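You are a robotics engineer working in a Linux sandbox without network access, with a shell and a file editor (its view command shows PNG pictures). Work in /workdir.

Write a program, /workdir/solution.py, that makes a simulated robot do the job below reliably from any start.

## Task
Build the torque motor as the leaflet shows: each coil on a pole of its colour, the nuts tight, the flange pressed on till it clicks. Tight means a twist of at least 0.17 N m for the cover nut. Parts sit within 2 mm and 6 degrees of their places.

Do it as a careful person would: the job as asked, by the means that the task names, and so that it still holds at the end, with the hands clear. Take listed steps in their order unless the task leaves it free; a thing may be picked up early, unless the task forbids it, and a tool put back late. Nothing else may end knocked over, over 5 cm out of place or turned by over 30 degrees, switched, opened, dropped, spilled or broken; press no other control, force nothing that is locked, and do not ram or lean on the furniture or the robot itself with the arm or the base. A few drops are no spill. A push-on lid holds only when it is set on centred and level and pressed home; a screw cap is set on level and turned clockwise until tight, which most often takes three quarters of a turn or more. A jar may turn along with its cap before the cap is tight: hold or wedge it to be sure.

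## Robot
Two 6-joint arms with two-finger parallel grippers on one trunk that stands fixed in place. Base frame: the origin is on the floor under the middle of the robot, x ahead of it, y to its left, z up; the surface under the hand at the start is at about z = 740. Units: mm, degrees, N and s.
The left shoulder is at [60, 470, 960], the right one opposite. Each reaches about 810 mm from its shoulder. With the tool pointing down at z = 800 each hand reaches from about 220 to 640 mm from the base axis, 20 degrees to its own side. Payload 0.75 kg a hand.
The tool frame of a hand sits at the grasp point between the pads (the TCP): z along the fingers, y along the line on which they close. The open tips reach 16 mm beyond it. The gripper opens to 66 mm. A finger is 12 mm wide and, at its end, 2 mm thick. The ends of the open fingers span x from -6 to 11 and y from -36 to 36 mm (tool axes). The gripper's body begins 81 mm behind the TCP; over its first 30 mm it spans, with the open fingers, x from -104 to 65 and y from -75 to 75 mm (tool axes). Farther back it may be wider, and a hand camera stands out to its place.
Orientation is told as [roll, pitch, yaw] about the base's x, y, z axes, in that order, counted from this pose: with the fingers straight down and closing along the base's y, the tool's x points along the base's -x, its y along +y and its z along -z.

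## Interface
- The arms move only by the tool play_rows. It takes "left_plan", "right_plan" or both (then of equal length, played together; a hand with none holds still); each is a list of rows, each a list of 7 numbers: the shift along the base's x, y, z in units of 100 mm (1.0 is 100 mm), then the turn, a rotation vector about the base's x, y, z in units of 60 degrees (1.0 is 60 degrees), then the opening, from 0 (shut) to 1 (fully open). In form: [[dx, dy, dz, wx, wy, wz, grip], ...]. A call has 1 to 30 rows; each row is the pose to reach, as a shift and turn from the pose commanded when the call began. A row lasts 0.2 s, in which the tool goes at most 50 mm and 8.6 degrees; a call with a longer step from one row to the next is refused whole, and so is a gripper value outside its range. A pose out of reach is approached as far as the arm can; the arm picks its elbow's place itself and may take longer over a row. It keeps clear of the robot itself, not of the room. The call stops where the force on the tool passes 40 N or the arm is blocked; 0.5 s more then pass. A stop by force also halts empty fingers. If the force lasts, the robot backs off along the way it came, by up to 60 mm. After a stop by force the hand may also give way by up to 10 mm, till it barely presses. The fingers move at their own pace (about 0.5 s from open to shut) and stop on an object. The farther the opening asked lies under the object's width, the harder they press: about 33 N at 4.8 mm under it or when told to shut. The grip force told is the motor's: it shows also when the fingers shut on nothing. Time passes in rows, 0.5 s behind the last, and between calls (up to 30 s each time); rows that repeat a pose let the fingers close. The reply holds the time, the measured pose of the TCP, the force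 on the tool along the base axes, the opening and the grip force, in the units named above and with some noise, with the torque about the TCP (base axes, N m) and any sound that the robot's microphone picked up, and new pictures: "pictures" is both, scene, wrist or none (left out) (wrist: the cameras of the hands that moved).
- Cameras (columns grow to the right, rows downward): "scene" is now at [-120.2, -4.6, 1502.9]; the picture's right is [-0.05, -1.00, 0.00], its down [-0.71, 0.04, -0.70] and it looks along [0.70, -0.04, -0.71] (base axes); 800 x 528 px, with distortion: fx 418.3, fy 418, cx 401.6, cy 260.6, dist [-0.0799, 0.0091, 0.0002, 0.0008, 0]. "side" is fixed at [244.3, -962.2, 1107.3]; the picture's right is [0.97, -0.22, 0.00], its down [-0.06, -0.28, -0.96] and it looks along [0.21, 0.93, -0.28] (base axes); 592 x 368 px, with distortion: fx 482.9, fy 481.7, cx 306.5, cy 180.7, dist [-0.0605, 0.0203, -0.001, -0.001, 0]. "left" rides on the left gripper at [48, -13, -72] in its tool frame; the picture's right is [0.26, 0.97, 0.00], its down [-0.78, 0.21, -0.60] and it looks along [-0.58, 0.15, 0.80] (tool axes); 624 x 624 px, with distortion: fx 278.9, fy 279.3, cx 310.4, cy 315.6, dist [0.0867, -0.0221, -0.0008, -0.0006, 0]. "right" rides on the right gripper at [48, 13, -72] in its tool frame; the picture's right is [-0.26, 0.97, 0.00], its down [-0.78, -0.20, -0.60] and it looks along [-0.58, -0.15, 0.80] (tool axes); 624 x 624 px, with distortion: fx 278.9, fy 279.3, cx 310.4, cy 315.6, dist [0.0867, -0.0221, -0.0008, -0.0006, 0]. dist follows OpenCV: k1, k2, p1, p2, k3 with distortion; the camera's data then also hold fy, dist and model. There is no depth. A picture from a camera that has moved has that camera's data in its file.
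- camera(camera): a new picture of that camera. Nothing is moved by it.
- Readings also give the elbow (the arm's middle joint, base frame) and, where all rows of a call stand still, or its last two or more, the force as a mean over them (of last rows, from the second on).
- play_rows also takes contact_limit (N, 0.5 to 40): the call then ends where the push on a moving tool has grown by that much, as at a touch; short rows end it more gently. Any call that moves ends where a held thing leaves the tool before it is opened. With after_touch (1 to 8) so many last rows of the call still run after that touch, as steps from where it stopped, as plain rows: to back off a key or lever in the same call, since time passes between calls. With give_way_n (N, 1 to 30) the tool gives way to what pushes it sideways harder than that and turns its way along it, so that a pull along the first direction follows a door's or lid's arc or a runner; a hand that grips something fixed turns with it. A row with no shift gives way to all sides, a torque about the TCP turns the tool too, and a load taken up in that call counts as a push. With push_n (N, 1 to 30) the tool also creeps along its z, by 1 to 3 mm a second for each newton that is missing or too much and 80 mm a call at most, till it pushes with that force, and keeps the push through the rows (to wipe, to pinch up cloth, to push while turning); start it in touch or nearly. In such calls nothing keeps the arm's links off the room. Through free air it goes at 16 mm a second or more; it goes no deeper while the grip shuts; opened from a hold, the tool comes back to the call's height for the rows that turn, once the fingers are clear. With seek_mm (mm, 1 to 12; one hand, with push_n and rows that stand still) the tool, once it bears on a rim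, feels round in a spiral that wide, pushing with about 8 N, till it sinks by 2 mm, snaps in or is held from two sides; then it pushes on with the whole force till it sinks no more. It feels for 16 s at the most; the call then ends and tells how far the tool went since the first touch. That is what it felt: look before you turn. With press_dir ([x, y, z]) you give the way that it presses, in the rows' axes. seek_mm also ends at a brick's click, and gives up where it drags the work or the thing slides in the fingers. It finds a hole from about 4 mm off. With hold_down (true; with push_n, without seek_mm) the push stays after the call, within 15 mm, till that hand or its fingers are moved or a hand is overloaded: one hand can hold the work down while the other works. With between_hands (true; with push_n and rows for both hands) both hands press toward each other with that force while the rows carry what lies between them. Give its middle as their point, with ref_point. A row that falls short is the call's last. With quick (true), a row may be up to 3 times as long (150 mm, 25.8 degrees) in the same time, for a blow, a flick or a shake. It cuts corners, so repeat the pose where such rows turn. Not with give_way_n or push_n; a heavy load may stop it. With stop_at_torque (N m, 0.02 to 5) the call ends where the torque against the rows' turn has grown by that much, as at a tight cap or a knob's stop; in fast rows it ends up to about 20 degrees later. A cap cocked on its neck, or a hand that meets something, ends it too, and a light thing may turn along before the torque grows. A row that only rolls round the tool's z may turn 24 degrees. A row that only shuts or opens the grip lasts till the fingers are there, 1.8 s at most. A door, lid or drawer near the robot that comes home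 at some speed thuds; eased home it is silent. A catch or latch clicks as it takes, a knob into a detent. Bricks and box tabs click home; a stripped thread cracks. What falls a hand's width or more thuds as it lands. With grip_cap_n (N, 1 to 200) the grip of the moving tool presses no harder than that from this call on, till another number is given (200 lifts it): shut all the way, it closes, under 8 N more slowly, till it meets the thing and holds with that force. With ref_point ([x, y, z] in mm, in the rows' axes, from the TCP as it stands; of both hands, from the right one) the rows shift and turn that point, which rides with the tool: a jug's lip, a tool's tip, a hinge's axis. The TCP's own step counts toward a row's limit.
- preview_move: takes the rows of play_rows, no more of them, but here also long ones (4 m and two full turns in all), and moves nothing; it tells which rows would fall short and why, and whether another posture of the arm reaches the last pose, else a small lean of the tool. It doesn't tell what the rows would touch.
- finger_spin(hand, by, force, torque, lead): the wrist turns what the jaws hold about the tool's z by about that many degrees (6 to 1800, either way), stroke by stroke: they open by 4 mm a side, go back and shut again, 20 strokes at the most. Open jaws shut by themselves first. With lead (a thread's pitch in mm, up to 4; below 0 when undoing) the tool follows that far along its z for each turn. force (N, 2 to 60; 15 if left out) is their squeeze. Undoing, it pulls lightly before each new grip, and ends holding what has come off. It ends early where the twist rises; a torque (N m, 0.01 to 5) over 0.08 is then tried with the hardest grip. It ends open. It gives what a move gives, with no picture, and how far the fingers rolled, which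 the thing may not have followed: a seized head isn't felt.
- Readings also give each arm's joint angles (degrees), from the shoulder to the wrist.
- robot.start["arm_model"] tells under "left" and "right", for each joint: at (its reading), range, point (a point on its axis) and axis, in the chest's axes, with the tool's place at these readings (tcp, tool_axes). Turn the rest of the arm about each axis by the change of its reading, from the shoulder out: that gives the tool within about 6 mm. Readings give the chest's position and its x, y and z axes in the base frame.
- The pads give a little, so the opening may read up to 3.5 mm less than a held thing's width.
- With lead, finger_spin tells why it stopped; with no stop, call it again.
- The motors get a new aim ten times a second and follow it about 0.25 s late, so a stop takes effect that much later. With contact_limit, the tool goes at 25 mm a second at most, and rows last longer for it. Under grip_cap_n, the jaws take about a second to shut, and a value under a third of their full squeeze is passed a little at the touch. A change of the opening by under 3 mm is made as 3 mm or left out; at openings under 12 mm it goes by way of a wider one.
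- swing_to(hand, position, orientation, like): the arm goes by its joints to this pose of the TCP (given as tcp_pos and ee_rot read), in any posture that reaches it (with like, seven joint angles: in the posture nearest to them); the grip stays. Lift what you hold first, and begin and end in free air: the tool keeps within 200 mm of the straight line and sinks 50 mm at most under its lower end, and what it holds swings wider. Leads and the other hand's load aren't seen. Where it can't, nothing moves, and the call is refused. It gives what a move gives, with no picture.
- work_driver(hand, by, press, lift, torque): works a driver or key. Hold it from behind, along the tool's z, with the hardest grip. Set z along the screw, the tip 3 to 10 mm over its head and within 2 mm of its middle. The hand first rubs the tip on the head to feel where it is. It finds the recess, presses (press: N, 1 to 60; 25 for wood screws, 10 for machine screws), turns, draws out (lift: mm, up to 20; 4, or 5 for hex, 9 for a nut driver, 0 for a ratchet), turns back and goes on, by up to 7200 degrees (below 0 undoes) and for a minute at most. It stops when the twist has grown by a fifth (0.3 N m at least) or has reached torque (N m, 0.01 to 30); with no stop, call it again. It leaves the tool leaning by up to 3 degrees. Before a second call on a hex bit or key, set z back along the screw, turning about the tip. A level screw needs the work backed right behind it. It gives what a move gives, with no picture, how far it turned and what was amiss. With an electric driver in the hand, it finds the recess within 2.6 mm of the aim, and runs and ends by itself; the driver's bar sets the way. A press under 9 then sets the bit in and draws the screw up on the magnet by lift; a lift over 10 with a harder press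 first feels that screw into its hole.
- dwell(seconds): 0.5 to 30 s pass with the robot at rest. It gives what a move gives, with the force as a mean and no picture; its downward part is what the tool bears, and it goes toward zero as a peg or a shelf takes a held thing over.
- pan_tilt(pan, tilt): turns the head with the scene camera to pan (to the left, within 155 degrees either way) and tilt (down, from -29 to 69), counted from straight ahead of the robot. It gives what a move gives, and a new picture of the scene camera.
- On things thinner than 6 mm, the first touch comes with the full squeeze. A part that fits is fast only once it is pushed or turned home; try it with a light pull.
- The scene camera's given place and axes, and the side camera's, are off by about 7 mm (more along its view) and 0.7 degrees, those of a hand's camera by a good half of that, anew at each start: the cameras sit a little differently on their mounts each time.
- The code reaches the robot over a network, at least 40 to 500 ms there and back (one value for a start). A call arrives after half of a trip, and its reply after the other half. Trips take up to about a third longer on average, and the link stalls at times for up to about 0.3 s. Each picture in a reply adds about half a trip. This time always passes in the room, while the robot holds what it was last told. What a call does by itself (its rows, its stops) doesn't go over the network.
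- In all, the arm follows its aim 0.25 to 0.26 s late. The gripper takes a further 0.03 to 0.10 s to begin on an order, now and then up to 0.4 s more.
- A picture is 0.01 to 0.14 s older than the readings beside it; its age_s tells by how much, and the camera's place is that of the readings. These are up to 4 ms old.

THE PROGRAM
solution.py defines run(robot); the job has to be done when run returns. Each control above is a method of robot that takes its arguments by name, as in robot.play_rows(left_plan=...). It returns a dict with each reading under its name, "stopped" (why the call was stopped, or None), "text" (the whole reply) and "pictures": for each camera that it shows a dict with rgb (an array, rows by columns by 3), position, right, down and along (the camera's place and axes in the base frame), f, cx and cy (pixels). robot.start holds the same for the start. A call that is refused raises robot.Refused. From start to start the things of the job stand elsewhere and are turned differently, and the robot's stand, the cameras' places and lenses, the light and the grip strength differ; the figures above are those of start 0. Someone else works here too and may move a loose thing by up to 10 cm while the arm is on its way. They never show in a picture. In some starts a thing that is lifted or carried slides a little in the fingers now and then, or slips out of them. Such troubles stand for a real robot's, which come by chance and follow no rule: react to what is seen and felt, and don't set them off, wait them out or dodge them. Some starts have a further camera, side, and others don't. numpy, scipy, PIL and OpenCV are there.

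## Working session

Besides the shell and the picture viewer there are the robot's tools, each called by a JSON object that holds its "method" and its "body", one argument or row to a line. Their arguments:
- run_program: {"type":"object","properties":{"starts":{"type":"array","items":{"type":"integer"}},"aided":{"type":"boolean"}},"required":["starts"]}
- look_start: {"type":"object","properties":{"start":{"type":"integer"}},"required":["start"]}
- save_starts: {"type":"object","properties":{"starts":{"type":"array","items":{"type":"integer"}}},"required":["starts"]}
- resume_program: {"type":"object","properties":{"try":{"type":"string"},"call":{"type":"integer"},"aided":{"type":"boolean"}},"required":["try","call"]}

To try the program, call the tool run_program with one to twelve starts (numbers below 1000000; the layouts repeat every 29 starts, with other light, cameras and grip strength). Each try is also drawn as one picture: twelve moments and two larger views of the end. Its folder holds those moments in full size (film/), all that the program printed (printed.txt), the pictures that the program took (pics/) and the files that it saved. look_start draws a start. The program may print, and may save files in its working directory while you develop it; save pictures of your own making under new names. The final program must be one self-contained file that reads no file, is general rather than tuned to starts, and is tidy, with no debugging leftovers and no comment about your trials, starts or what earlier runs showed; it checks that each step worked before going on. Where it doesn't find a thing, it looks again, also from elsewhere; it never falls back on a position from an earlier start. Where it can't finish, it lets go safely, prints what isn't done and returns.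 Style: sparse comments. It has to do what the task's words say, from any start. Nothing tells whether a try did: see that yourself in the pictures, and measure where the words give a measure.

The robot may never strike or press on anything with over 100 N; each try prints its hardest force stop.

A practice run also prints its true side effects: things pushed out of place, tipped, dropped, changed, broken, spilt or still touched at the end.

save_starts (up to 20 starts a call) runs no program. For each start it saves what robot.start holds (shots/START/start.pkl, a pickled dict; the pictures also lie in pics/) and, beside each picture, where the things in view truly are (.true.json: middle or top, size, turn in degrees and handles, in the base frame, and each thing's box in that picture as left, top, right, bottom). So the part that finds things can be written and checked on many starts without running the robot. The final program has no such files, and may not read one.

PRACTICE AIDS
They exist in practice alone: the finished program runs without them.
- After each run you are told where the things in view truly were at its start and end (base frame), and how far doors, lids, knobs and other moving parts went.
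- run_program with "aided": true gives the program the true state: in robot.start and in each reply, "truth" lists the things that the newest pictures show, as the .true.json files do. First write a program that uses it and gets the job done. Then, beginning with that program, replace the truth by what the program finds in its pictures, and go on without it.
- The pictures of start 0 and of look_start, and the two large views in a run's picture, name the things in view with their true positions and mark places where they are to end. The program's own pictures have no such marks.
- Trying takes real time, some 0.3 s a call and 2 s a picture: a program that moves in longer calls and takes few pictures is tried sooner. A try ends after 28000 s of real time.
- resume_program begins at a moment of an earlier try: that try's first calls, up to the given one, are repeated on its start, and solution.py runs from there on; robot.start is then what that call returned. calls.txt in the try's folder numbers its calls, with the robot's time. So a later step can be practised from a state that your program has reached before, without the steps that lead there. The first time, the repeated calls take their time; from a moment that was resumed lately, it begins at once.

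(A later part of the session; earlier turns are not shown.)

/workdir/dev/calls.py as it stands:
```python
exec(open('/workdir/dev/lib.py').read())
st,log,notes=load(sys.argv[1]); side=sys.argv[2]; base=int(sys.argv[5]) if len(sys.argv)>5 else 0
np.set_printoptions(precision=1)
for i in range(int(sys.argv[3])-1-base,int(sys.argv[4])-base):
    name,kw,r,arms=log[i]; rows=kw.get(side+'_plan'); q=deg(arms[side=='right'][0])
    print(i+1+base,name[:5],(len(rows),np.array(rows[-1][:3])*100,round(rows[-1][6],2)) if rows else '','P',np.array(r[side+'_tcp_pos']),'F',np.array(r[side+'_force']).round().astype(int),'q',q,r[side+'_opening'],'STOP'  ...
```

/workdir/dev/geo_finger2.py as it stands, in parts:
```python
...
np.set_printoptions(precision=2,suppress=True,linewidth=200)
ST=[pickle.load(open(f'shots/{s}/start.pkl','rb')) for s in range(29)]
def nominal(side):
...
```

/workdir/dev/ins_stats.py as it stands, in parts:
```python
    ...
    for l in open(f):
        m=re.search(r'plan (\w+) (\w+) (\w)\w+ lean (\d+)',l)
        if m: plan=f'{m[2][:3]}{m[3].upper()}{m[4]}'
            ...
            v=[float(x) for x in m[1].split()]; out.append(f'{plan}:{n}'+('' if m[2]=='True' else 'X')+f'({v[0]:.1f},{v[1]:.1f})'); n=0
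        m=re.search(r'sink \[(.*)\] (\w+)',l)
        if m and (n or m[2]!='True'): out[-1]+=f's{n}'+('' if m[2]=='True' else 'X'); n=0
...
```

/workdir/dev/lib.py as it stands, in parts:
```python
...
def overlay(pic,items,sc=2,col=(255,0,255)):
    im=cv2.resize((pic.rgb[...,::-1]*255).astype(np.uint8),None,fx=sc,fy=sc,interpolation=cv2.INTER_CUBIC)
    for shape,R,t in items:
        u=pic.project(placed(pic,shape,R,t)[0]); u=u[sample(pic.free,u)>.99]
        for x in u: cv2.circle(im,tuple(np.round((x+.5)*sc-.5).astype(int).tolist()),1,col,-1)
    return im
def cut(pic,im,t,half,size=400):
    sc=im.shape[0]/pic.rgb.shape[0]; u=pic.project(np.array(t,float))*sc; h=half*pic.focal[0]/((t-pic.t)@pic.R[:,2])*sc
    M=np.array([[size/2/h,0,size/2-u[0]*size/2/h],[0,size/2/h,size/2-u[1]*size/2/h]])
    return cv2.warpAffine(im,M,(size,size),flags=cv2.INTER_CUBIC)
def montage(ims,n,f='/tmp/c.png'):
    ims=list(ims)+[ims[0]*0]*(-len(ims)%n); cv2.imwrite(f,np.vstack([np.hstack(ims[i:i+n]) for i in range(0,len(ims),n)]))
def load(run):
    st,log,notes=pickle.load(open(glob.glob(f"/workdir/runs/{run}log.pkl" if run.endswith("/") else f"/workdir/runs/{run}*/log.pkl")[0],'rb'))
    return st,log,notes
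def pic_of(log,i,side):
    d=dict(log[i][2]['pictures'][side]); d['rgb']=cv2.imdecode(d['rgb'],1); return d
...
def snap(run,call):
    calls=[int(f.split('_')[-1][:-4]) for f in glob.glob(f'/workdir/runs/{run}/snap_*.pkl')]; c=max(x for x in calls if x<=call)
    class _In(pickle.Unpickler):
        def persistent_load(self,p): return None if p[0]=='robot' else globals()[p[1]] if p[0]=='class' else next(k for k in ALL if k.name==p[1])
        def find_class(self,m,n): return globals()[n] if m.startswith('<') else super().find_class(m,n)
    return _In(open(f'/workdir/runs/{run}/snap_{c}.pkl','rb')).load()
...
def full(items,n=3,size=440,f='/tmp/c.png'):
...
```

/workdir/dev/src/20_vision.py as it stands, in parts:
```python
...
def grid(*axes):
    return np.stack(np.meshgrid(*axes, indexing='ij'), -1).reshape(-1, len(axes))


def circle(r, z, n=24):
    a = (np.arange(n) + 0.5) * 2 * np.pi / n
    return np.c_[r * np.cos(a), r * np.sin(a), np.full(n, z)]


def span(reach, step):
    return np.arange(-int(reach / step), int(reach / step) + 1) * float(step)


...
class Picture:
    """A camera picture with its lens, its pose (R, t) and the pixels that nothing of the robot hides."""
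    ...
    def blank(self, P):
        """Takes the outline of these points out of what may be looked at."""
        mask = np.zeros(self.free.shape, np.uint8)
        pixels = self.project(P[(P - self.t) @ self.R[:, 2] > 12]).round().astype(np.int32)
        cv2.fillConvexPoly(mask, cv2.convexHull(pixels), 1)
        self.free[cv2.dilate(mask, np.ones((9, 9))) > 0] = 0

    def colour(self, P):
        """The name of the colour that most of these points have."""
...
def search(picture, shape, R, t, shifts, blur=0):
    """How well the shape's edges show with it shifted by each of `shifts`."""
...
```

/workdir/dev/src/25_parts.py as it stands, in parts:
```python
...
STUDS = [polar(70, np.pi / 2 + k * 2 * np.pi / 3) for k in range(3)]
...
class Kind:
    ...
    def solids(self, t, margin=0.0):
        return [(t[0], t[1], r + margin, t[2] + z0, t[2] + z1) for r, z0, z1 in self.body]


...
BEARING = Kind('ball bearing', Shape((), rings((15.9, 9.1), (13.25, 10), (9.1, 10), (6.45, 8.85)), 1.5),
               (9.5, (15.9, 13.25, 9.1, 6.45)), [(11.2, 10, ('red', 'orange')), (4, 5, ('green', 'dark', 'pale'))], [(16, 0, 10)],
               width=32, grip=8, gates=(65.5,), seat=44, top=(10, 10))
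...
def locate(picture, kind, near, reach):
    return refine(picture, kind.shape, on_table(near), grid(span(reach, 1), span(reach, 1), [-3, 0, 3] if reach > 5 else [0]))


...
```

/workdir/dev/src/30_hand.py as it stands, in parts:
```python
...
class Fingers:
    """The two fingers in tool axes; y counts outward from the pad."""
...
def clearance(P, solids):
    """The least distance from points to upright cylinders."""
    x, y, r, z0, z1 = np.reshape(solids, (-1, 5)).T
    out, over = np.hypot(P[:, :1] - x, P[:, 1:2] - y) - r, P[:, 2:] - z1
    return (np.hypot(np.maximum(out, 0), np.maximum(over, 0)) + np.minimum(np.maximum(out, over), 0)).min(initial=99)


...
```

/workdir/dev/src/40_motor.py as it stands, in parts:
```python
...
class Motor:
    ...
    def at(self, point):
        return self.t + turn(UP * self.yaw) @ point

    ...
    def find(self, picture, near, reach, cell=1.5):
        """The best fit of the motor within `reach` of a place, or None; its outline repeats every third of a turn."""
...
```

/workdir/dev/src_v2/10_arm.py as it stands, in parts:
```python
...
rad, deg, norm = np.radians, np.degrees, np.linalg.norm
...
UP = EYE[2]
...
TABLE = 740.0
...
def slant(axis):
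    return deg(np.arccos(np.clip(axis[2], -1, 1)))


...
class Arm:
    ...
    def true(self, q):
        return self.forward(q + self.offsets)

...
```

```bash
cd /workdir && f(){ awk "/===== $2/{f=1} f" runs/024_start$1/out.txt | grep -vE "find" | sed 's/  */ /g' | cut -c1-150 | head -$3; }; f 30 "ball bearing" 48; echo; f 35 "ball bearing" 12; echo;  f 45 "cover nut" 14
```

```text
[323 600s] ===== ball bearing
[323 600s] plan ball bearing left lean 40 take -40 give -80 cost 29.5 [607.12 44.23] SPOT [356.26 17.83 740. ] cpu 1.8
[326 614s] locate ball bearing t [606.73 43.61 740.48] tilt [-0.41 -0. ] yaw -0.0 sup 0.80/186 
[326 614s] plan ball bearing left lean 50 take -50 give -60 cost 29.1 [606.73 43.61] seat [0. 0. 0.] cpu 1.7
[327 618s] settle 0.7 0 [ 0.1 0.12 -2.92] [ 0.07 0.08 -0.11]
[336 629s] settle 1.8 8 [ 0.62 -1.73 2.21] [-0.6 0.01 0.68]
[340 638s] held ball bearing t [ 522.09 -105.57 828.65] tilt [1.63 0.53] yaw -10.3 sup 0.57/159 
[340 638s] sight motor stator t [514.54 -97.36 740.38] tilt [-0.25 0.13] yaw 6.8 sup 0.69/759 
[342 641s] held ball bearing t [ 519.53 -105.01 813.47] tilt [-0.44 0.46] yaw -10.9 sup 0.67/166 
[342 641s] sight motor stator t [514.6 -97.25 740.63] tilt [-0.2 0.23] yaw 6.6 sup 0.67/913 
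[350 650s] settle 1.2 8 [ 0.27 -0.7 0.91] [-0.39 -0.12 -0.02]
[350 650s] hover 65.5 [ 0.46 -1.15 68.91] 
[351 652s] press 7.4 [-0.29 0.18 62.51] 
[351 652s] enter 65.5 [-0.29 0.18 62.51] True
[353 654s] press 4 [ 0.34 -2.33 62.55] 
[355 657s] press 6 [ 1.24 -3.92 62.53] 
[357 659s] press 8 [ 1.99 -4.14 62.41] 
[359 662s] press 10 [ 3.09 -6.49 62.79] 
[359 662s] sink [ 3.09 -6.49 62.79] 
[363 668s] sight motor stator t [514.28 -97.27 740.75] tilt [-0.24 0.3 ] yaw 6.7 sup 0.68/695 
[363 668s] measured ball bearing 44.0 [-0.01 -0.11 -7.02] tilt 2.4 sup 0.21/149
[365 672s] sight motor stator t [515.06 -96.74 739.69] tilt [-0.09 0.02] yaw 6.8 sup 0.76/1164 
[365 672s] measured ball bearing 44.0 [ 0.25 0.07 17.29] tilt 3.1 sup 0.28/149
[367 678s] sight motor stator t [515.93 -95.16 739.58] tilt [ 0.07 -0.25] yaw 7.0 sup 0.70/1156 
[367 678s] measured ball bearing 44.0 [ 0.04 -0.02 22.64] tilt 0.7 sup 0.35/151
[367 678s] TROUBLE Trouble the ball bearing is not on its seat
[392 741s] map + [('cover nut', 694, 100)] - []
[438 852s] TROUBLE Trouble no ball bearing was found
[509 1023s] TROUBLE Trouble no ball bearing was found
[543 1105s] map + [('cover nut', 720, -166)] - []
[580 1194s] TROUBLE Trouble no ball bearing was found
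[651 1365s] TROUBLE Trouble no ball bearing was found
[722 1536s] TROUBLE Trouble no ball bearing was found
[726 1544s] real time 1449 cpu 108 MB 197

[295 393s] ===== ball bearing
[295 393s] plan ball bearing left lean 0 take -40 give -60 cost 28.2 [372.03 182.55] SPOT [345.1 25.65 740. ] cpu 2.1
[298 406s] locate ball bearing t [370.42 179.22 738.99] tilt [-0.2 -0.18] yaw 0.0 sup 0.83/186 
[298 406s] plan ball bearing right lean 50 take 60 give 20 cost 28.6 [370.42 179.22] seat [0. 0. 0.] cpu 0.1
[306 429s] map + [('ball bearing', 370, 179)] - []
[306 429s] locate NONE
[306 429s] plan ball bearing right lean 50 take 60 give 20 cost 28.5 [369.59 179.49] seat [0. 0. 0.] cpu 0.1
[314 453s] map + [('ball bearing', 370, 180)] - []
[314 453s] locate NONE
[314 453s] plan ball bearing right lean 50 take 60 give 20 cost 28.8 [369.85 179.71] seat [0. 0. 0.] cpu 0.1
[322 476s] map + [('ball bearing', 370, 180)] - []
[322 476s] locate NONE

[356 597s] ===== cover nut
[356 597s] plan cover nut right lean 22 take 20 give 50 cost 13.2 [ 292.26 -199.82] seat [ 0. 70. 0.] cpu 0.6
[358 604s] locate cover nut t [ 292.28 -200.7 740.53] tilt [-0.29 -0.32] yaw -0.0 sup 0.70/131 
[358 604s] plan cover nut right lean 22 take 20 give 50 cost 13.2 [ 292.28 -200.7 ] seat [ 0. 70. 0.] cpu 0.5
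[365 612s] settle 2.3 6 [-3.45 0.34 0.73] [0.39 1.74 2.16]
[374 622s] settle 5.5 8 [-5.51 -0.22 -0.24] [0.37 2. 1.9 ]
[374 622s] TROUBLE Trouble the fingers did not get around the cover nut
[387 650s] plan cover nut right lean 22 take 20 give 50 cost 13.2 [ 292.28 -200.7 ] seat [ 0. 70. 0.] cpu 0.6
[389 658s] locate cover nut t [ 292.52 -200.34 740.66] tilt [-0.28 -0.43] yaw -0.0 sup 0.73/132 
[389 658s] plan cover nut right lean 22 take 20 give 50 cost 13.2 [ 292.52 -200.34] seat [ 0. 70. 0.] cpu 0.4
[396 666s] settle 3.1 6 [-4.5 -1.08 -0.74] [0.04 1.81 1.18]
[405 676s] settle 4.2 8 [-3.9 -1.43 -0.59] [0.08 1.58 1.25]
[405 676s] TROUBLE Trouble the fingers did not get around the cover nut
[418 704s] plan cover nut right lean 22 take 20 give 50 cost 13.2 [ 292.52 -200.34] seat [ 0. 70. 0.] cpu 0.6
```

```bash
cd /workdir && python dev/calls.py 024_start45/ right 357 374; cat > /tmp/a.py <<'E'
exec(open('/workdir/dev/lib.py').read())
w=snap('024_start45',360); h=w.hands[1]; print(deg(h.limits).T, deg(h.offsets), deg(h.sag))
st,log,notes=load('024_start45/'); print({k:v for k,v in log[362][2].items() if k not in('pictures',) and 'left' not in k})
E
python /tmp/a.py; for s in 30 31 34; do grep -B4 "did not get around" runs/024_start$s/out.txt | grep -E "plan|settle" | sed 's/  */ /g' | cut -c1-130; done
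```

```text
357 play_ (21, array([-153.3, -149.2,  -86.8]), 1.0) P [ 286.3 -200.2  794.9] F [0 1 6] q [ 57.   14.4 133.8 -42.   18.7  71.7] 66.0  
358 play_ (1, array([0., 0., 0.]), 1.0) P [ 285.8 -200.4  794.2] F [0 1 5] q [ 57.   14.5 133.8 -42.1  18.7  71.8] 66.0  
359 play_ (3, array([ 2.6,  3.6, -9.9]), 0.56) P [ 284.3 -200.2  782.5] F [-6 -7  7] q [ 57.   16.6 134.  -45.7  16.8  75.4] 37.0  
360 play_ (1, array([ 1.1, -1.4,  0.6]), 0.56) P [ 285.3 -200.6  782.1] F [-7 -7  3] q [ 56.6  16.7 133.8 -44.   16.6  73.1] 37.0  
361 play_ (1, array([-0.5,  0.6,  0.3]), 0.56) P [ 285.  -200.2  782. ] F [-6 -8  4] q [ 56.4  16.7 133.6 -41.9  16.6  70.4] 37.0  
362 play_ (1, array([-1. ,  0.1,  5.6]), 0.56) P [ 284.6 -199.8  781.6] F [ 4  9 -6] q [ 56.4  16.7 133.9 -42.7  16.   70.2] 37.0  
363 play_ (1, array([ 1.1, -0.1, -5.3]), 0.56) P [ 285.6 -198.9  782.6] F [-6 -8  3] q [ 56.2  16.7 133.4 -40.4  16.5  68.3] 37.0  
364 play_ (1, array([-2.4, -1.5, -1.1]), 0.56) P [ 285.9 -198.6  782.8] F [2 5 3] q [ 56.1  16.7 133.6 -41.2  16.   68.2] 37.0  
365 play_ (1, array([1.7, 1.3, 6.7]), 0.56) P [ 286.4 -199.3  782.3] F [ 5  8 -6] q [ 56.1  16.7 133.6 -42.1  16.   69.2] 37.0  
366 play_ (3, array([ -1.2,   1.3, -24.9]), 0.56) P [ 286.3 -198.1  765.5] F [-1 -5  6] q [ 56.9  20.2 133.7 -56.   14.3  86. ] 37.0  
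367 play_ (1, array([-0.4, -4. , -0.8]), 0.56) P [ 286.4 -199.1  764.5] F [0 4 2] q [ 56.4  20.3 133.8 -55.1  13.8  83.5] 37.0  
368 play_ (1, array([1.1, 3.2, 1.1]), 0.56) P [ 285.3 -200.6  764. ] F [-4 -8  3] q [ 56.5  20.3 133.9 -53.5  14.1  82.3] 37.0  
369 play_ (1, array([ 0.7, -0.4,  0. ]), 0.56) P [ 284.8 -200.8  763.7] F [-5 -6  3] q [ 56.4  20.3 133.7 -51.4  14.2  79.8] 37.0  
370 play_ (1, array([-1. ,  0.9, -0. ]), 0.56) P [ 285.3 -197.6  764.4] F [-2  1  3] q [ 56.3  20.3 133.6 -52.2  13.4  79.3] 37.0  
371 play_ (1, array([-1.3, -3.4, -0.7]), 0.56) P [ 285.7 -198.9  764. ] F [1 4 1] q [ 56.3  20.3 133.9 -54.1  13.3  81. ] 37.0  
372 play_ (1, array([1.7, 2.9, 0.8]), 0.56) P [ 284.2 -200.2  763.2] F [-3 -7  4] q [ 56.3  20.3 134.  -52.4  13.5  80.5] 37.0  
373 play_ (1, array([ 0.7, -0.4,  0.1]), 0.56) P [ 284.2 -200.   763.2] F [-5 -8  3] q [ 56.3  20.3 133.9 -51.9  13.5  79.8] 37.0  
374 play_ (1, array([0., 0., 0.]), 0.56) P [ 284.4 -199.8  763.3] F [-4 -4  3] q [ 56.3  20.3 133.8 -51.9  13.5  79.8] 37.0  
[[-175. -104.    2. -175. -105. -175.]
 [ 175.   70.  178.  175.  126.  175.]] [-0.51 -0.35  0.26  0.7  -0.3   3.13] [ 0.21  1.14 -1.29 -0.29  1.05  0.19]
{'stopped': None, 'time_s': 610.3, 'right_tcp_pos': [285.6, -198.9, 782.6], 'right_ee_rot': [-0.6, -20.1, 25.6], 'right_force': [-5.6, -8.1, 3.0], 'right_ft_torque': [0.33, -0.04, 0.21], 'right_opening': 37.0, 'right_grip_force': 0.0, 'right_joint angles': [56.2, 16.7, 0.0, 133.4, -40.4, 16.5, 68.3], 'right_elbow': [140.0, -351.0, 1230.1], "right joints allow a turn about the tool's z of": [100.0, -240.0], 'chest position': [-0.2, -0.1, 960.1], 'chest axes': [[1.0, 0.0, 0.0], [0.0, 1.0, 0.0], [0.0, 0.0, 1.0]], 'head pan, tilt': [0.1, 45.0]}
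[223 417s] plan blue coil right lean 34 take 50 give 30 cost 21.8 [519.07 41.65] seat [-23. 39.84 0. ] cpu 0.2
[226 421s] settle 0.9 2 [0.44 1.26 1.72] [-0.28 -0.35 0.39]
[235 433s] settle 5.9 8 [2.36 4.06 7.02] [ 0.31 -1.88 1.05]
[257 491s] plan blue coil right lean 34 take 50 give 40 cost 21.2 [519.23 41.91] seat [-23. 39.84 0. ] cpu 0.2
[259 494s] settle 0.7 1 [ 0.58 -0.95 -1.04] [ 0.02 0.26 -0.12]
[268 505s] settle 3.4 8 [1.36 1.15 4.09] [ 0.19 -0.49 0.43]
[482 910s] plan cover nut left lean 22 take -20 give -40 cost 20.7 [608.48 118.79] seat [ 0. 70. 0.] cpu 1.7
[483 914s] settle 0.7 0 [ 0.6 -0.85 2.24] [-0.23 -0.04 0.04]
[492 922s] settle 4.2 8 [ 2.32 -1.65 5.05] [-0.91 -0.2 -0.02]
[505 949s] plan cover nut left lean 22 take -20 give -40 cost 20.4 [608.31 118.8 ] seat [ 0. 70. 0.] cpu 1.8
[506 952s] settle 0.8 0 [-0.99 0.63 -1.24] [0.16 0.27 0.08]
[515 961s] settle 3.9 8 [ 1.96 -1.16 4.71] [-0.97 -0.07 0.76]
[264 439s] plan magnet rotor right lean 22 take 60 give 50 cost 17.2 [ 331.19 -306.52] seat [0. 0. 0.] cpu 0.2
[271 447s] settle 2.9 6 [-1.24 -4.13 -1.44] [-1.79 -0.26 -1.58]
[280 455s] settle 3.3 8 [-0.2 -3.33 -0.57] [-1.15 0.11 -1.86]
```

```bash
cd /workdir && cat > /tmp/a.py <<'E'
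exec(open('/workdir/dev/lib.py').read())
np.set_printoptions(precision=1)
def surf(s):
    x,y,r,z0,z1=s; return np.vstack([circle(rr,z1,36)+[x,y,0] for rr in np.arange(r,0,-3)])
for run,call,side in(('024_start30',235,1),('024_start30',268,1),('024_start31',492,0),('024_start31',515,0),('024_start30',336,0)):
    st,log,notes=load(run+'/'); w=snap(run,call); h=w.hands[side]; q,h.offsets,_=log[call-1][3][side]; P,R,_=h.true(q)
    pts=np.vstack([surf(s) for s in w.motor.solids()]+[surf(s) for p in w.loose for s in p.kind.solids(p.t)]+[grid(P[0]+span(150,4),P[1]+span(150,4),[TABLE])])
    T=(pts-P)@R; c=h.mount[1]; C=(T-c)@h.mount[0]; d=norm(C,axis=1); k=d.argmin()
    hull=Fingers(40).hull()@R.T+P
    print(run,call,'lean',round(slant(-R[:,2])),'q',deg(q),'nearest to cam',round(d[k],1),'cam axes',C[k],'tool',T[k],'z',round(pts[k,2]-TABLE),'hull clr',round(clearance(hull,w.motor.solids()),1),'F',log[call-1][2][h.side+'_force'])
    m=(T[:,2]<-40)&(T[:,0]<100); 
    if m.any(): k=np.where(m)[0][np.argmin(T[m,2]+.3*T[m,0])]; print('     deepest',T[k],round(pts[k,2]-TABLE))
st,log,notes=load('024_start45/')
for i in range(0,400,14): print(i,deg(log[i][3][1][2]).round(1),'q',deg(log[i][3][1][0]).round())
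ims=[]
for s in (0,3,7):
    d=pickle.load(open(f'shots/{s}/start.pkl','rb'))
    if 'side' in d['pictures']:
        p=Picture(d['pictures']['side']); ims.append(cut(p,overlay(p,[],4),np.array(d['right_tcp_pos'])+[0,0,70],120,520))
    p=Picture(d['pictures']['scene']); ims.append(cut(p,overlay(p,[],4),np.array(d['right_tcp_pos'])+[0,0,70],120,520))
montage(ims[:3],3)
E
rm -f /tmp/c.png; python /tmp/a.py
```

```text
024_start30 235 lean 35 q [46.6 62.3 49.5  4.1 33.4 -7.5] nearest to cam 52.4 cam axes [-27.1 -41.   17.9] tool [ 78.1  -7.  -35.5] z 16 hull clr 11.4 F [-4.9, -3.9, -0.8]
     deepest [ 73.7 -86.3 -91. ] 66
024_start30 268 lean 34 q [46.3 62.5 49.2  5.1 34.6 -7.5] nearest to cam 51.3 cam axes [-26.4 -39.1  20.1] tool [ 75.2  -7.  -34.9] z 16 hull clr 9.7 F [-13.1, -13.8, 8.9]
     deepest [  50.9 -154.3  -86.6] 73
024_start31 492 lean 23 q [ 37.   62.6  46.  -14.2  51.2  16.6] nearest to cam 4.4 cam axes [-2.7  0.3  3.5] tool [ 45.4 -16.4 -72.6] z 80 hull clr 6.4 F [-12.9, 10.3, 6.4]
     deepest [  99.3  -48.8 -101.6] 87
024_start31 515 lean 22 q [ 37.   62.5  46.1 -14.5  51.3  17.5] nearest to cam 4.6 cam axes [-2.2  0.4  4. ] tool [ 45.2 -15.9 -72.3] z 80 hull clr 6.5 F [-12.7, 11.1, 5.9]
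     deepest [  99.5  -47.4 -101.3] 87
024_start30 336 lean 50 q [ 33.   60.1  64.6  66.1  11.7 -73.3] nearest to cam 29.6 cam axes [  5.3 -29.    2.6] tool [ 74.1 -15.4 -58.7] z 0 hull clr 57.3 F [6.5, -3.6, -3.9]
     deepest [  97.8  -80.  -116.6] 19
0 [0. 0. 0. 0. 0. 0.] q [39.  3. 80.  0. 97. 39.]
14 [ 0. -0. -0. -0.  0.  0.] q [ 48.  17. 110.  -1.  26.  -1.]
28 [ 0.  -0.1 -0.  -0.1  0.   0. ] q [ -0. -22. 131.  -1.  59.  -3.]
42 [ 0.1 -0.1 -0.1  0.   0.  -0. ] q [  1. -21. 130.  -1.  60.  -3.]
56 [ 0.1 -0.1 -0.1  0.   0.  -0. ] q [  1. -21. 131.  -1.  60.  -3.]
70 [-0.  -0.1 -0.   0.2 -0.  -0.1] q [ 51.  31. 100. -31.  28.  51.]
84 [-0.  -0.1 -0.   0.1  0.  -0.1] q [  0. -22. 130.  -1.  60.  -4.]
98 [-0.  -0.1 -0.   0.1  0.  -0.1] q [  0. -22. 130.  -1.  60.  -4.]
112 [-0.  -0.1 -0.   0.1  0.  -0.1] q [  0. -22. 130.  -1.  60.  -4.]
126 [-0.1 -0.1  0.   0.1 -0.  -0.1] q [60. 55. 56. -1. 71. -3.]
140 [-0.  -0.  -0.   0.1  0.1 -0.1] q [43. 53. 55. -1. 73. -0.]
154 [-0.   0.3 -0.1  0.   0.  -0. ] q [43. 54. 55. -1. 72. -1.]
168 [ 0.   0.2 -0.1  0.   0.  -0. ] q [  1. -22. 130.  -1.  60.  -3.]
182 [ 0.1  0.3 -0.3 -0.   0.2  0. ] q [49. 43. 55.  0. 83. 49.]
196 [ 0.1  0.5 -0.8  0.1  0.7 -0.2] q [61. 53. 63. -0. 48. -3.]
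210 [ 0.1  0.6 -1.2 -0.1  1.  -0. ] q [45. 50. 62.  1. 54. -9.]
224 [ 0.1  0.7 -1.1 -0.1  0.9 -0. ] q [  1. -22. 131.  -1.  59.  -3.]
238 [ 0.1  0.7 -1.1 -0.1  0.9 -0. ] q [  1. -22. 131.  -1.  59.  -3.]
252 [ 0.1  0.7 -1.1 -0.1  0.9 -0. ] q [  1. -23. 131.  -1.  59.  -3.]
266 [ 0.1  0.7 -1.1 -0.1  0.9 -0. ] q [  1. -23. 131.  -1.  59.  -3.]
280 [ 0.1  0.7 -1.1 -0.1  0.9 -0. ] q [  1. -23. 131.  -1.  59.  -3.]
294 [ 0.1  0.7 -1.  -0.1  0.9  0. ] q [ 29.  18. 120.  -1.  43.  -5.]
308 [ 0.1  0.8 -1.1  0.   1.  -0. ] q [48. 50. 54. -1. 77. -5.]
322 [ 0.2  0.8 -1.3 -0.   1.2 -0. ] q [ 8. 49. 63. -1. 67.  4.]
336 [ 0.2  0.8 -1.2 -0.1  1.   0. ] q [ 48.  50.  54.  -1.  77. -36.]
350 [ 0.2  1.1 -1.3 -0.3  1.1  0.2] q [ 48.  50.  56.  -0.  73. -36.]
364 [ 0.2  1.1 -1.3 -0.3  1.1  0.2] q [ 56.  17. 134. -42.  16.  69.]
378 [ 0.2  1.1 -1.2 -0.2  1.   0.2] q [48. 39. 53. -0. 87. -3.]
392 [ 0.2  0.8 -1.1 -0.3  0.9  0.3] q [ 56.  17. 134. -46.  16.  74.]
```

View /tmp/c.png

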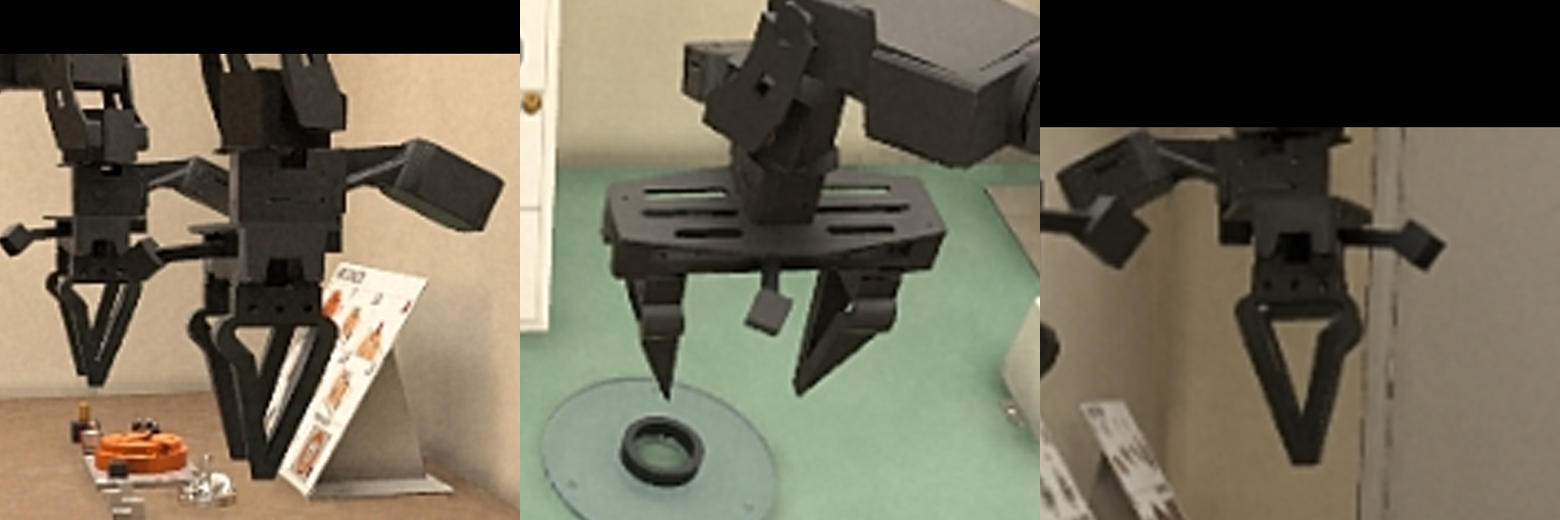

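```bash
cd /workdir && cat > /tmp/a.py <<'E'
exec(open('/workdir/dev/lib.py').read())
np.set_printoptions(precision=1)
for run in ('024_start45','024_start30','024_start34','024_start39','024_start54'):
    st,log,notes=load(run+'/'); print(run)
    for i,(name,kw,r,arms) in enumerate(log):
        if r.get('stopped'):
            side='left' if 'left_plan' in kw else 'right'; o='right' if side=='left' else 'left'; k=int(o=='right')
            nxt=[j for j in range(i+1,len(log)) if o+'_plan' in log[j][1]][:25]
            print(' ',i+1,side,r['stopped'][r['stopped'].find(':')+1:][:30],'| other z',[log[j][2][o+'_tcp_pos'][2] for j in (i-1,i,min(i+3,len(log)-1))],'sag',deg(arms[k][2])[[1,2,4]],'->',deg(log[nxt[-1]][3][k][2])[[1,2,4]] if nxt else '')
            if i>450: break
E
python /tmp/a.py
```

```text
024_start45
  169 left  the held thing left the tool; | other z [973.0, 972.8, 973.2] sag [ 0.2 -0.1  0. ] -> [ 0.6 -1.1  0.9]
024_start30
  235 right  the force on the tool passed  | other z [972.4, 972.4, 972.4] sag [ 0.  -0.   0.1] -> [ 0.1 -0.3 -0.1]
  239 right  the force on the tool passed  | other z [972.4, 972.4, 972.4] sag [ 0.  -0.   0.1] -> [ 0.1 -0.3 -0.1]
024_start34
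  120 left  the held thing left the tool; | other z [971.8, 971.8, 971.7] sag [ 0.1 -0.2  0.1] -> [ 0.6 -1.1  1. ]
  735 right  the torque grew by the amount | other z [977.4, 977.4, 977.4] sag [-0.1 -0.  -0. ] -> [-0.1 -0.1  0.1]
024_start39
  442 right  the torque grew by the amount | other z [974.7, 974.7, 974.7] sag [ 0.1 -0.1  0.1] -> [-0.2  0.1  0.1]
  445 right  the torque grew by the amount | other z [974.7, 974.7, 974.7] sag [ 0.1 -0.1  0.1] -> [-0.2  0.1  0.1]
  448 right  the torque grew by the amount | other z [974.7, 974.7, 974.7] sag [ 0.1 -0.1  0.1] -> [-0.2  0.1  0.1]
  534 right  the torque grew by the amount | other z [974.7, 974.7, 974.7] sag [ 0.1 -0.1  0.1] -> [-0.2  0.1  0.1]
024_start54
  90 left  the force on the tool passed  | other z [965.5, 965.5, 965.5] sag [-0.1  0.  -0.1] -> [-0.3  0.4 -0.3]
  342 right  the force on the tool passed  | other z [974.7, 974.7, 974.8] sag [-0.1 -0.  -0.1] -> [-0.3  0.3 -0.3]
  686 right  the torque grew by the amount | other z [975.1, 975.1, 975.1] sag [-0.1 -0.  -0.1] -> [-0.3  0.3 -0.3]
```

```bash
cd /workdir && python dev/calls.py 024_start30/ right 223 236 | cut -c1-170;  python dev/calls.py 024_start30/ left 327 361 | cut -c1-170; cat > /tmp/a.py <<'E'
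exec(open('/workdir/dev/lib.py').read())
full([('024_start30/',326,'locate'),('024_start30/',342,''),('024_start30/',363,'measure'),('024_start30/',365,'measure')],n=3,size=520)
im=cv2.imread('/tmp/c.png')
st,log,notes=load('024_start35/')
for i in range(299,304):
    if log[i][2]['pictures']: 
        a=cv2.resize(pic_of(log,i,'right')['rgb'][...,::-1] if 'right' in log[i][2]['pictures'] else pic_of(log,i,'left')['rgb'][...,::-1],(520,520)); im[520:,520:1040]=a; print(i); break
st,log,notes=load('024_start30/'); im[520:,1040:]=cv2.resize(pic_of(log,222,'right')['rgb'][...,::-1],(520,520))
cv2.imwrite('/tmp/c.png',im)
E
rm -f /tmp/c.png; python /tmp/a.py
```

```text
223 play_ (1, array([0., 0., 0.]), 1.0) P [525.2  32.9 801.4] F [4 5 5] q [46.4 59.8 48.1  4.8 38.7 -6.6] 65.9  
224 play_ (3, array([ -1.5,  -2.1, -13.7]), 0.64) P [524.   31.6 788.5] F [5 5 5] q [46.4 60.5 49.1  5.  36.9 -6.8] 41.9  
225 play_ (1, array([0.6, 0.6, 1.6]), 0.64) P [524.1  31.7 788.2] F [0 0 5] q [46.4 60.6 49.2  5.  36.8 -7.1] 41.6  
226 play_ (1, array([ 2.3,  2.3, 16. ]), 0.64) P [523.9  31.3 788. ] F [ 7  8 -2] q [46.4 60.5 49.2  4.5 36.9 -6.9] 41.9  
227 play_ (3, array([ -1.9,  -4.3, -39.2]), 0.64) P [526.3  33.8 776.2] F [-1  0  6] q [46.4 62.1 49.   4.8 34.4 -8. ] 41.9  
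228 play_ (1, array([-0.8,  1. ,  0.3]), 0.64) P [526.5  33.7 774.3] F [-13 -13   6] q [46.6 62.3 48.7  3.9 34.5 -7.1] 41.9  
229 play_ (1, array([ 0.4, -1.1, -1.1]), 0.64) P [526.3  34.  774.5] F [-13 -13   7] q [46.4 62.4 48.4  4.8 34.8 -7.4] 41.9  
230 play_ (1, array([ 1. ,  2.1, 12.2]), 0.64) P [526.7  33.9 773.8] F [26 28  0] q [46.5 62.2 49.2  4.5 33.7 -7.4] 41.6  
231 play_ (1, array([ -2.5,  -2.5, -14.4]), 0.64) P [526.2  33.4 773.4] F [-3 -3  6] q [46.6 62.2 49.2  4.  33.9 -7.2] 41.9  
232 play_ (1, array([-0.3, -0.3, -0.7]), 0.64) P [526.1  33.4 773.3] F [-10  -9   6] q [46.6 62.3 49.1  4.  34.1 -7.2] 41.9  
233 play_ (1, array([ 0.9, -0.7,  0.1]), 0.64) P [525.9  33.5 773.2] F [-3 -2  7] q [46.5 62.3 49.   4.4 34.2 -7.7] 41.9  
234 play_ (1, array([-1.1,  0.4, -0.8]), 0.64) P [525.8  33.3 772.9] F [-9 -9  6] q [46.5 62.5 48.7  4.2 34.7 -7.4] 41.9  
235 play_ (1, array([ 2.2,  2. , 13.5]), 0.64) P [526.   33.6 772.1] F [-5 -4 -1] q [46.6 62.3 49.5  4.1 33.4 -7.5] 41.9 STOP 
236 swing  P [526.   33.8 772.1] F [16 17 -1] q [46.5 62.2 49.6  4.4 33.3 -7.7] 41.9  
327 play_ (4, array([  4.4,  10.1, -14.1]), 0.67) P [616.   65.4 771.1] F [ 6 -3  0] q [ 32.8  58.8  65.1  61.7  12.9 -69.8] 44.0  
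328 play_ (2, array([ 1.4, -3.9, -9.3]), 0.67) P [616.5  65.5 762.2] F [-11   7  12] q [ 32.8  60.   64.5  64.8  12.4 -73.2] 44.0  
329 play_ (1, array([-1.1,  2. , -2.9]), 0.67) P [617.   64.6 762. ] F [-2  2  6] q [ 32.8  60.2  64.3  65.9  12.4 -74.1] 44.0  
330 play_ (1, array([ 1.7, -1.2, 12.8]), 0.67) P [616.9  64.6 761.7] F [10 -4 -6] q [ 32.7  60.3  64.5  67.8  12.4 -75.7] 43.7  
331 play_ (1, array([ 1.3, -1.3,  2.6]), 0.67) P [616.8  64.1 762.7] F [ 4 -2 -3] q [ 32.8  60.1  64.5  67.2  12.2 -75.6] 44.0  
332 play_ (1, array([-1. ,  2. , -2.7]), 0.67) P [616.1  64.6 761.6] F [ 9 -4 -6] q [ 32.8  60.1  65.   70.3  12.  -78.2] 44.0  
333 play_ (1, array([ 1.5, -1. ,  2.8]), 0.67) P [616.   64.4 762. ] F [-6  1  2] q [ 32.9  60.   64.9  68.7  12.  -76.8] 44.0  
334 play_ (1, array([ -3.3,   2.2, -16.3]), 0.67) P [616.7  64.7 761.5] F [-10   5  12] q [ 32.9  60.2  64.7  67.1  11.7 -74.5] 44.0  
335 play_ (1, array([ 2.5, -2.9, 15.8]), 0.67) P [617.1  63.1 763.3] F [ 0 -2  0] q [ 33.   60.2  64.3  66.1  11.8 -74. ] 44.0  
336 play_ (1, array([-0.4,  2.9, -3. ]), 0.67) P [616.6  64.2 761.8] F [ 6 -4 -4] q [ 33.   60.1  64.6  66.1  11.7 -73.3] 44.0  
337 play_ (1, array([0., 0., 0.]), 0.0) P [617.3  65.5 762.3] F [ 4 -3 -1] q [ 32.8  60.1  64.7  67.3  11.8 -75. ] 30.8  
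338 play_ (3, array([ 2.3, -3.7, 44.7]), 0.0) P [618.   64.8 787.3] F [ 14  -8 -14] q [ 32.8  57.   65.8  61.1  12.6 -68.5] 30.8  
339 play_ (14, array([ -95.6, -143.1,   36.3]), 0.0) P [527.4 -81.5 852.3] F [ 0 -1  5] q [ 47.   57.   52.4  28.3  21.  -32.6] 30.8  
340 play_ (1, array([0., 0., 0.]), 0.0) P [527.2 -81.5 851.9] F [1 1 4] q [ 47.   57.1  52.4  28.3  21.  -32.6] 30.8  
341 play_ (2, array([-1.6,  7.9, 16.1]), 0.0) P [521.4 -72.3 837.4] F [ 19 -16 -10] q [ 47.   55.6  58.7  35.6  15.9 -39.9] 30.8  
342 play_ (1, array([0., 0., 0.]), 0.0) P [521.3 -72.  837.4] F [ 16 -15  -9] q [ 47.   55.5  58.9  35.8  15.8 -40. ] 30.8  
343 play_ (1, array([-5.2,  6.1, -4.8]), 0.0) P [516.5 -65.  832.4] F [ 17 -14 -10] q [ 47.   54.2  62.1  37.8  14.5 -42.1] 30.8  
344 play_ (1, array([ 0.8, -1.1,  2.4]), 0.0) P [517.3 -64.  832.1] F [ 4 -3 -9] q [ 47.   54.2  62.2  36.3  14.4 -40.5] 30.8  
345 play_ (1, array([ -1.5,   1.4, -16.3]), 0.0) P [517.7 -65.7 834.2] F [11 -9 -3] q [ 47.   54.2  62.2  39.4  13.9 -43.7] 30.8  
346 play_ (1, array([ 1.1,  1.4, -0.2]), 0.0) P [518.2 -65.3 834.6] F [ 2 -3 -2] q [ 46.8  54.2  62.3  41.5  14.2 -46.4] 30.8  
347 play_ (1, array([-1. , -0.9,  0. ]), 0.0) P [518.1 -65.3 834.8] F [ 1 -1 -3] q [ 46.8  54.2  62.3  41.5  14.2 -46.4] 30.8  
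348 play_ (1, array([-0. ,  0. ,  0.2]), 0.0) P [518.1 -65.2 834.8] F [ 1 -1 -3] q [ 46.8  54.1  62.3  41.5  14.2 -46.4] 30.8  
349 play_ (1, array([0. , 0. , 0.1]), 0.0) P [518.  -65.2 834.8] F [10 -7 -5] q [ 46.8  54.1  62.3  41.4  14.2 -46.4] 30.8  
350 play_ (1, array([-0.6,  1.3, -3.1]), 0.0) P [517.8 -64.4 833.2] F [10 -8 -4] q [ 46.8  54.2  62.5  41.2  14.2 -45.7] 30.8  
351 play_ (1, array([ -1.3,   1.1, -19.8]), 0.0) P [517.  -63.3 827. ] F [-9  7  7] q [ 46.8  54.6  62.6  41.5  14.1 -46.1] 30.8  
352 play_ (2, array([ 0.6, -1.9, -3.3]), 0.0) P [518.1 -64.9 826.6] F [-13  13   9] q [ 46.8  55.   62.2  43.   13.8 -47.7] 30.8  
353 play_ (1, array([0., 1., 0.]), 0.0) P [518.2 -65.3 826.7] F [-2  3  6] q [ 46.8  55.   62.1  43.5  13.8 -48.2] 30.8  
354 play_ (2, array([ 0.6, -2.7,  0.1]), 0.0) P [518.6 -66.5 826.6] F [-12  11  10] q [ 46.9  55.3  61.7  42.   13.6 -46.8] 30.8  
355 play_ (1, array([ 3.5,  3.7, -1.8]), 0.0) P [519.1 -66.6 826.6] F [-14   8   9] q [ 46.8  55.4  61.6  43.3  13.6 -48.4] 30.8  
356 play_ (2, array([-3.6, -4.8,  1.4]), 0.0) P [519.6 -67.1 826.9] F [-10   8   9] q [ 46.9  55.5  61.2  41.4  13.8 -46.2] 30.8  
357 play_ (1, array([-3.2, -0.2, -3.3]), 0.0) P [519.4 -67.3 826.7] F [-5  7  8] q [ 47.   55.5  61.1  39.6  13.7 -44.1] 30.8  
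358 play_ (2, array([5.9, 2. , 3.3]), 0.0) P [519.7 -68.3 826.6] F [-14  12   9] q [ 47.   55.7  60.8  41.2  13.9 -45.7] 30.8  
359 play_ (1, array([ 1.5,  1.8, -5.2]), 0.0) P [521.2 -69.  826.8] F [-2  2  7] q [ 46.9  56.   60.5  42.4  13.8 -47. ] 30.8  
360 play_ (1, array([ 0.6, -6.2, 26.1]), 0.0) P [521.2 -69.6 827.6] F [ 3 -2 -2] q [ 46.9  56.   60.3  42.2  13.9 -47. ] 30.8  
361 play_ (1, array([0., 0., 0.]), 0.56) P [521.7 -69.3 827.7] F [-3  3 -1] q [ 46.9  56.   60.2  41.5  13.9 -46.2] 36.7  
301
```

View /tmp/c.png

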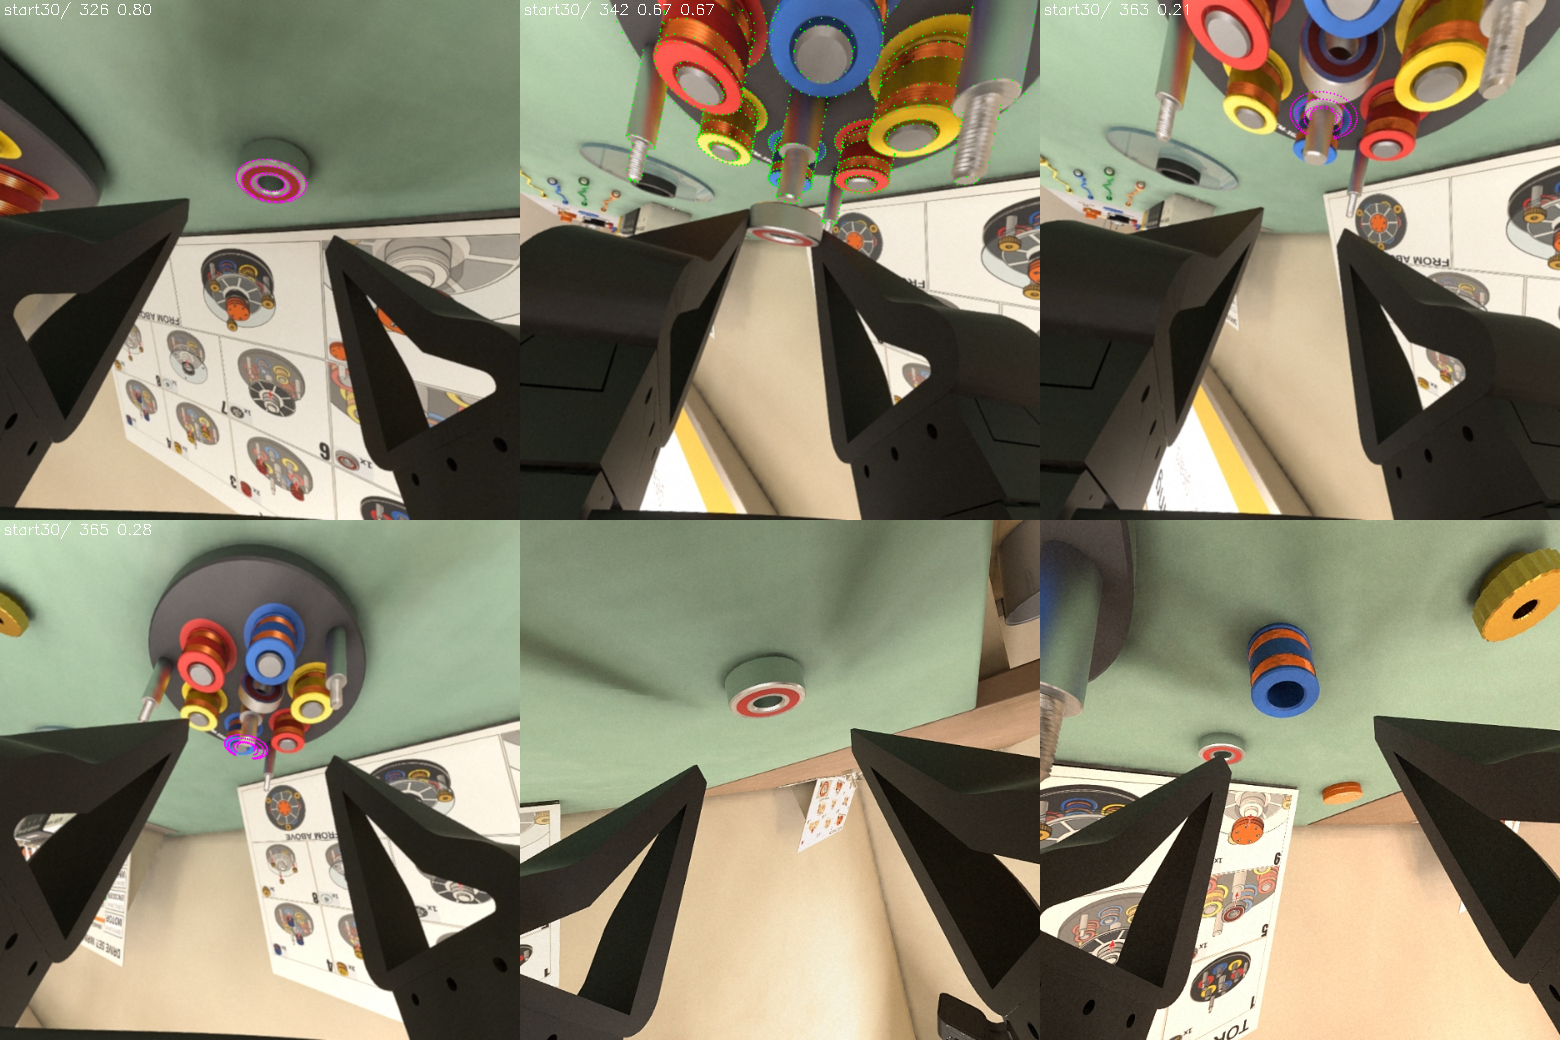

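```bash
cd /workdir && cat > /tmp/a.py <<'E'
exec(open('/workdir/dev/lib.py').read())
import re,collections
np.set_printoptions(precision=1)
D=collections.defaultdict(list)
for f in sorted(glob.glob('runs/02[34]*/out.txt')):
    for l in open(f):
        m=re.search(r'plan (\w+) (\w+) (\w)\w+ lean (\d+)',l)
        if m: kind,lean=m[2],int(m[4])
        m=re.search(r'sink \[(.*)\]',l)
        if m: v=[float(x) for x in m[1].split()]; D[kind].append((round(v[2],1),round(float(np.hypot(*v[:2])),1),lean,f[5:-8].replace('start','')))
for k,v in D.items(): print(k,len(v),'highest',sorted(v)[::-1][:6],'\n   widest',sorted(v,key=lambda x:-x[1])[:4])
st,log,notes=load('024_start30/'); w=snap('024_start30',235); h=w.hands[1]
for call in (227,235,268):
    q,h.offsets,_=log[call-1][3][1]; P,R,_=h.true(q); print(call,[((w.motor.at(s+73*UP)-P)@R) for s in STUDS],log[call-1][2]['right_opening'])
st,log,notes=load('024_start35/'); w=snap('024_start35',300); h=w.hands[1]
for i in range(298,303):
    if 'right' in log[i][2]['pictures']:
        q,h.offsets,_=log[i][3][1]; P,R,_=h.true(q); p=Picture(pic_of(log,i,'right')); p.R,p.t=h.mount; Fingers(66).blank(p); p.R,p.t=R@h.mount[0],P+R@h.mount[1]
        f=locate(p,BEARING,np.array([370.4,179.2,740]),16); print(i,round(slant(-R[:,2])),f.t,f.support,f.count,[p.colour(f.t+circle(r,z)@f.R.T) for r,z,_ in BEARING.tints])
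E
python /tmp/a.py; grep -h "map +" runs/02[34]*/out.txt | grep -oE "\('[a-z ]+', [0-9]+, -?[0-9]+\)" | awk -F, '$2>665' | sort | uniq -c
```

```text
coil 144 highest [(35.3, 1.5, 50, '024_54'), (35.2, 1.6, 50, '023_25'), (34.9, 2.0, 50, '023_22'), (29.2, 0.7, 28, '024_34'), (29.1, 0.8, 34, '023_25'), (29.1, 0.5, 16, '024_39')] 
   widest [(34.9, 2.0, 50, '023_22'), (35.2, 1.6, 50, '023_25'), (35.3, 1.5, 50, '024_54'), (27.7, 1.4, 34, '024_41')]
bearing 23 highest [(62.8, 7.2, 50, '024_30'), (45.1, 1.4, 34, '023_0'), (45.0, 1.3, 16, '024_31'), (44.9, 1.1, 34, '023_15'), (44.9, 0.6, 28, '023_14'), (44.9, 0.5, 8, '024_42')] 
   widest [(62.8, 7.2, 50, '024_30'), (44.1, 1.5, 40, '023_11'), (45.1, 1.4, 34, '023_0'), (43.8, 1.4, 45, '024_45')]
rotor 19 highest [(46.9, 1.9, 50, '023_22'), (45.6, 0.6, 50, '023_15'), (44.9, 0.3, 40, '024_42'), (44.7, 1.1, 22, '024_34'), (44.7, 0.5, 28, '023_9'), (44.7, 0.3, 50, '023_11')] 
   widest [(46.9, 1.9, 50, '023_22'), (44.7, 1.1, 22, '024_34'), (44.2, 1.1, 50, '024_41'), (44.6, 1.0, 45, '023_14')]
cover 19 highest [(57.2, 0.2, 8, '024_37'), (57.1, 1.1, 50, '024_54'), (57.1, 0.4, 16, '024_34'), (57.0, 0.5, 22, '024_32'), (56.9, 0.8, 28, '024_41'), (56.9, 0.7, 0, '024_45')] 
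   widest [(56.5, 1.2, 34, '023_15'), (57.1, 1.1, 50, '024_54'), (56.8, 1.0, 50, '023_21'), (56.4, 1.0, 22, '023_9')]
nut 54 highest [(69.0, 0.7, 8, '024_41'), (68.7, 1.1, 16, '023_22'), (68.6, 1.3, 22, '024_41'), (68.6, 1.1, 22, '023_14'), (68.6, 0.9, 8, '023_19'), (68.6, 0.5, 8, '024_37')] 
   widest [(67.5, 3.8, 28, '023_15'), (67.2, 3.4, 22, '023_15'), (67.8, 2.1, 34, '023_14'), (68.5, 2.0, 16, '024_34')]
flange 18 highest [(83.0, 0.7, 0, '023_19'), (82.9, 0.3, 22, '023_9'), (82.8, 0.5, 0, '024_39'), (82.5, 0.7, 22, '024_41'), (82.4, 0.7, 34, '023_15'), (82.4, 0.6, 40, '023_11')] 
   widest [(82.0, 1.3, 28, '023_14'), (81.6, 0.9, 0, '024_42'), (82.4, 0.7, 34, '023_15'), (83.0, 0.7, 0, '023_19')]
227 [array([ 24.3, -39.4, -61.5]), array([ 121.4,  -65.1, -129.5]), array([  55.5, -154.8,  -81.5])] 41.9
235 [array([ 21.7, -40. , -64.4]), array([ 118.5,  -65.7, -132.7]), array([  53.3, -155.5,  -83.8])] 41.9
268 [array([ 18.6, -38.7, -65.1]), array([ 116.2,  -65.7, -131.9]), array([  48.5, -154.6,  -84.9])] 41.9
301 50 [369.5 181.6 740.8] 0.8655913978494624 186 ['red', 'red']
      1 ('blue coil', 680, 208)
      1 ('cover nut', 690, 131)
      1 ('cover nut', 694, 100)
      1 ('cover nut', 713, 256)
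      1 ('cover nut', 720, -166)
      1 ('cover nut', 735, 256)
      1 ('motor cover', 670, -250)
      1 ('motor cover', 671, -249)
      1 ('output flange', 670, 284)
      1 ('output flange', 723, 108)
      1 ('red coil', 668, 142)
      1 ('yellow coil', 667, 380)
      1 ('yellow coil', 679, 261)
```

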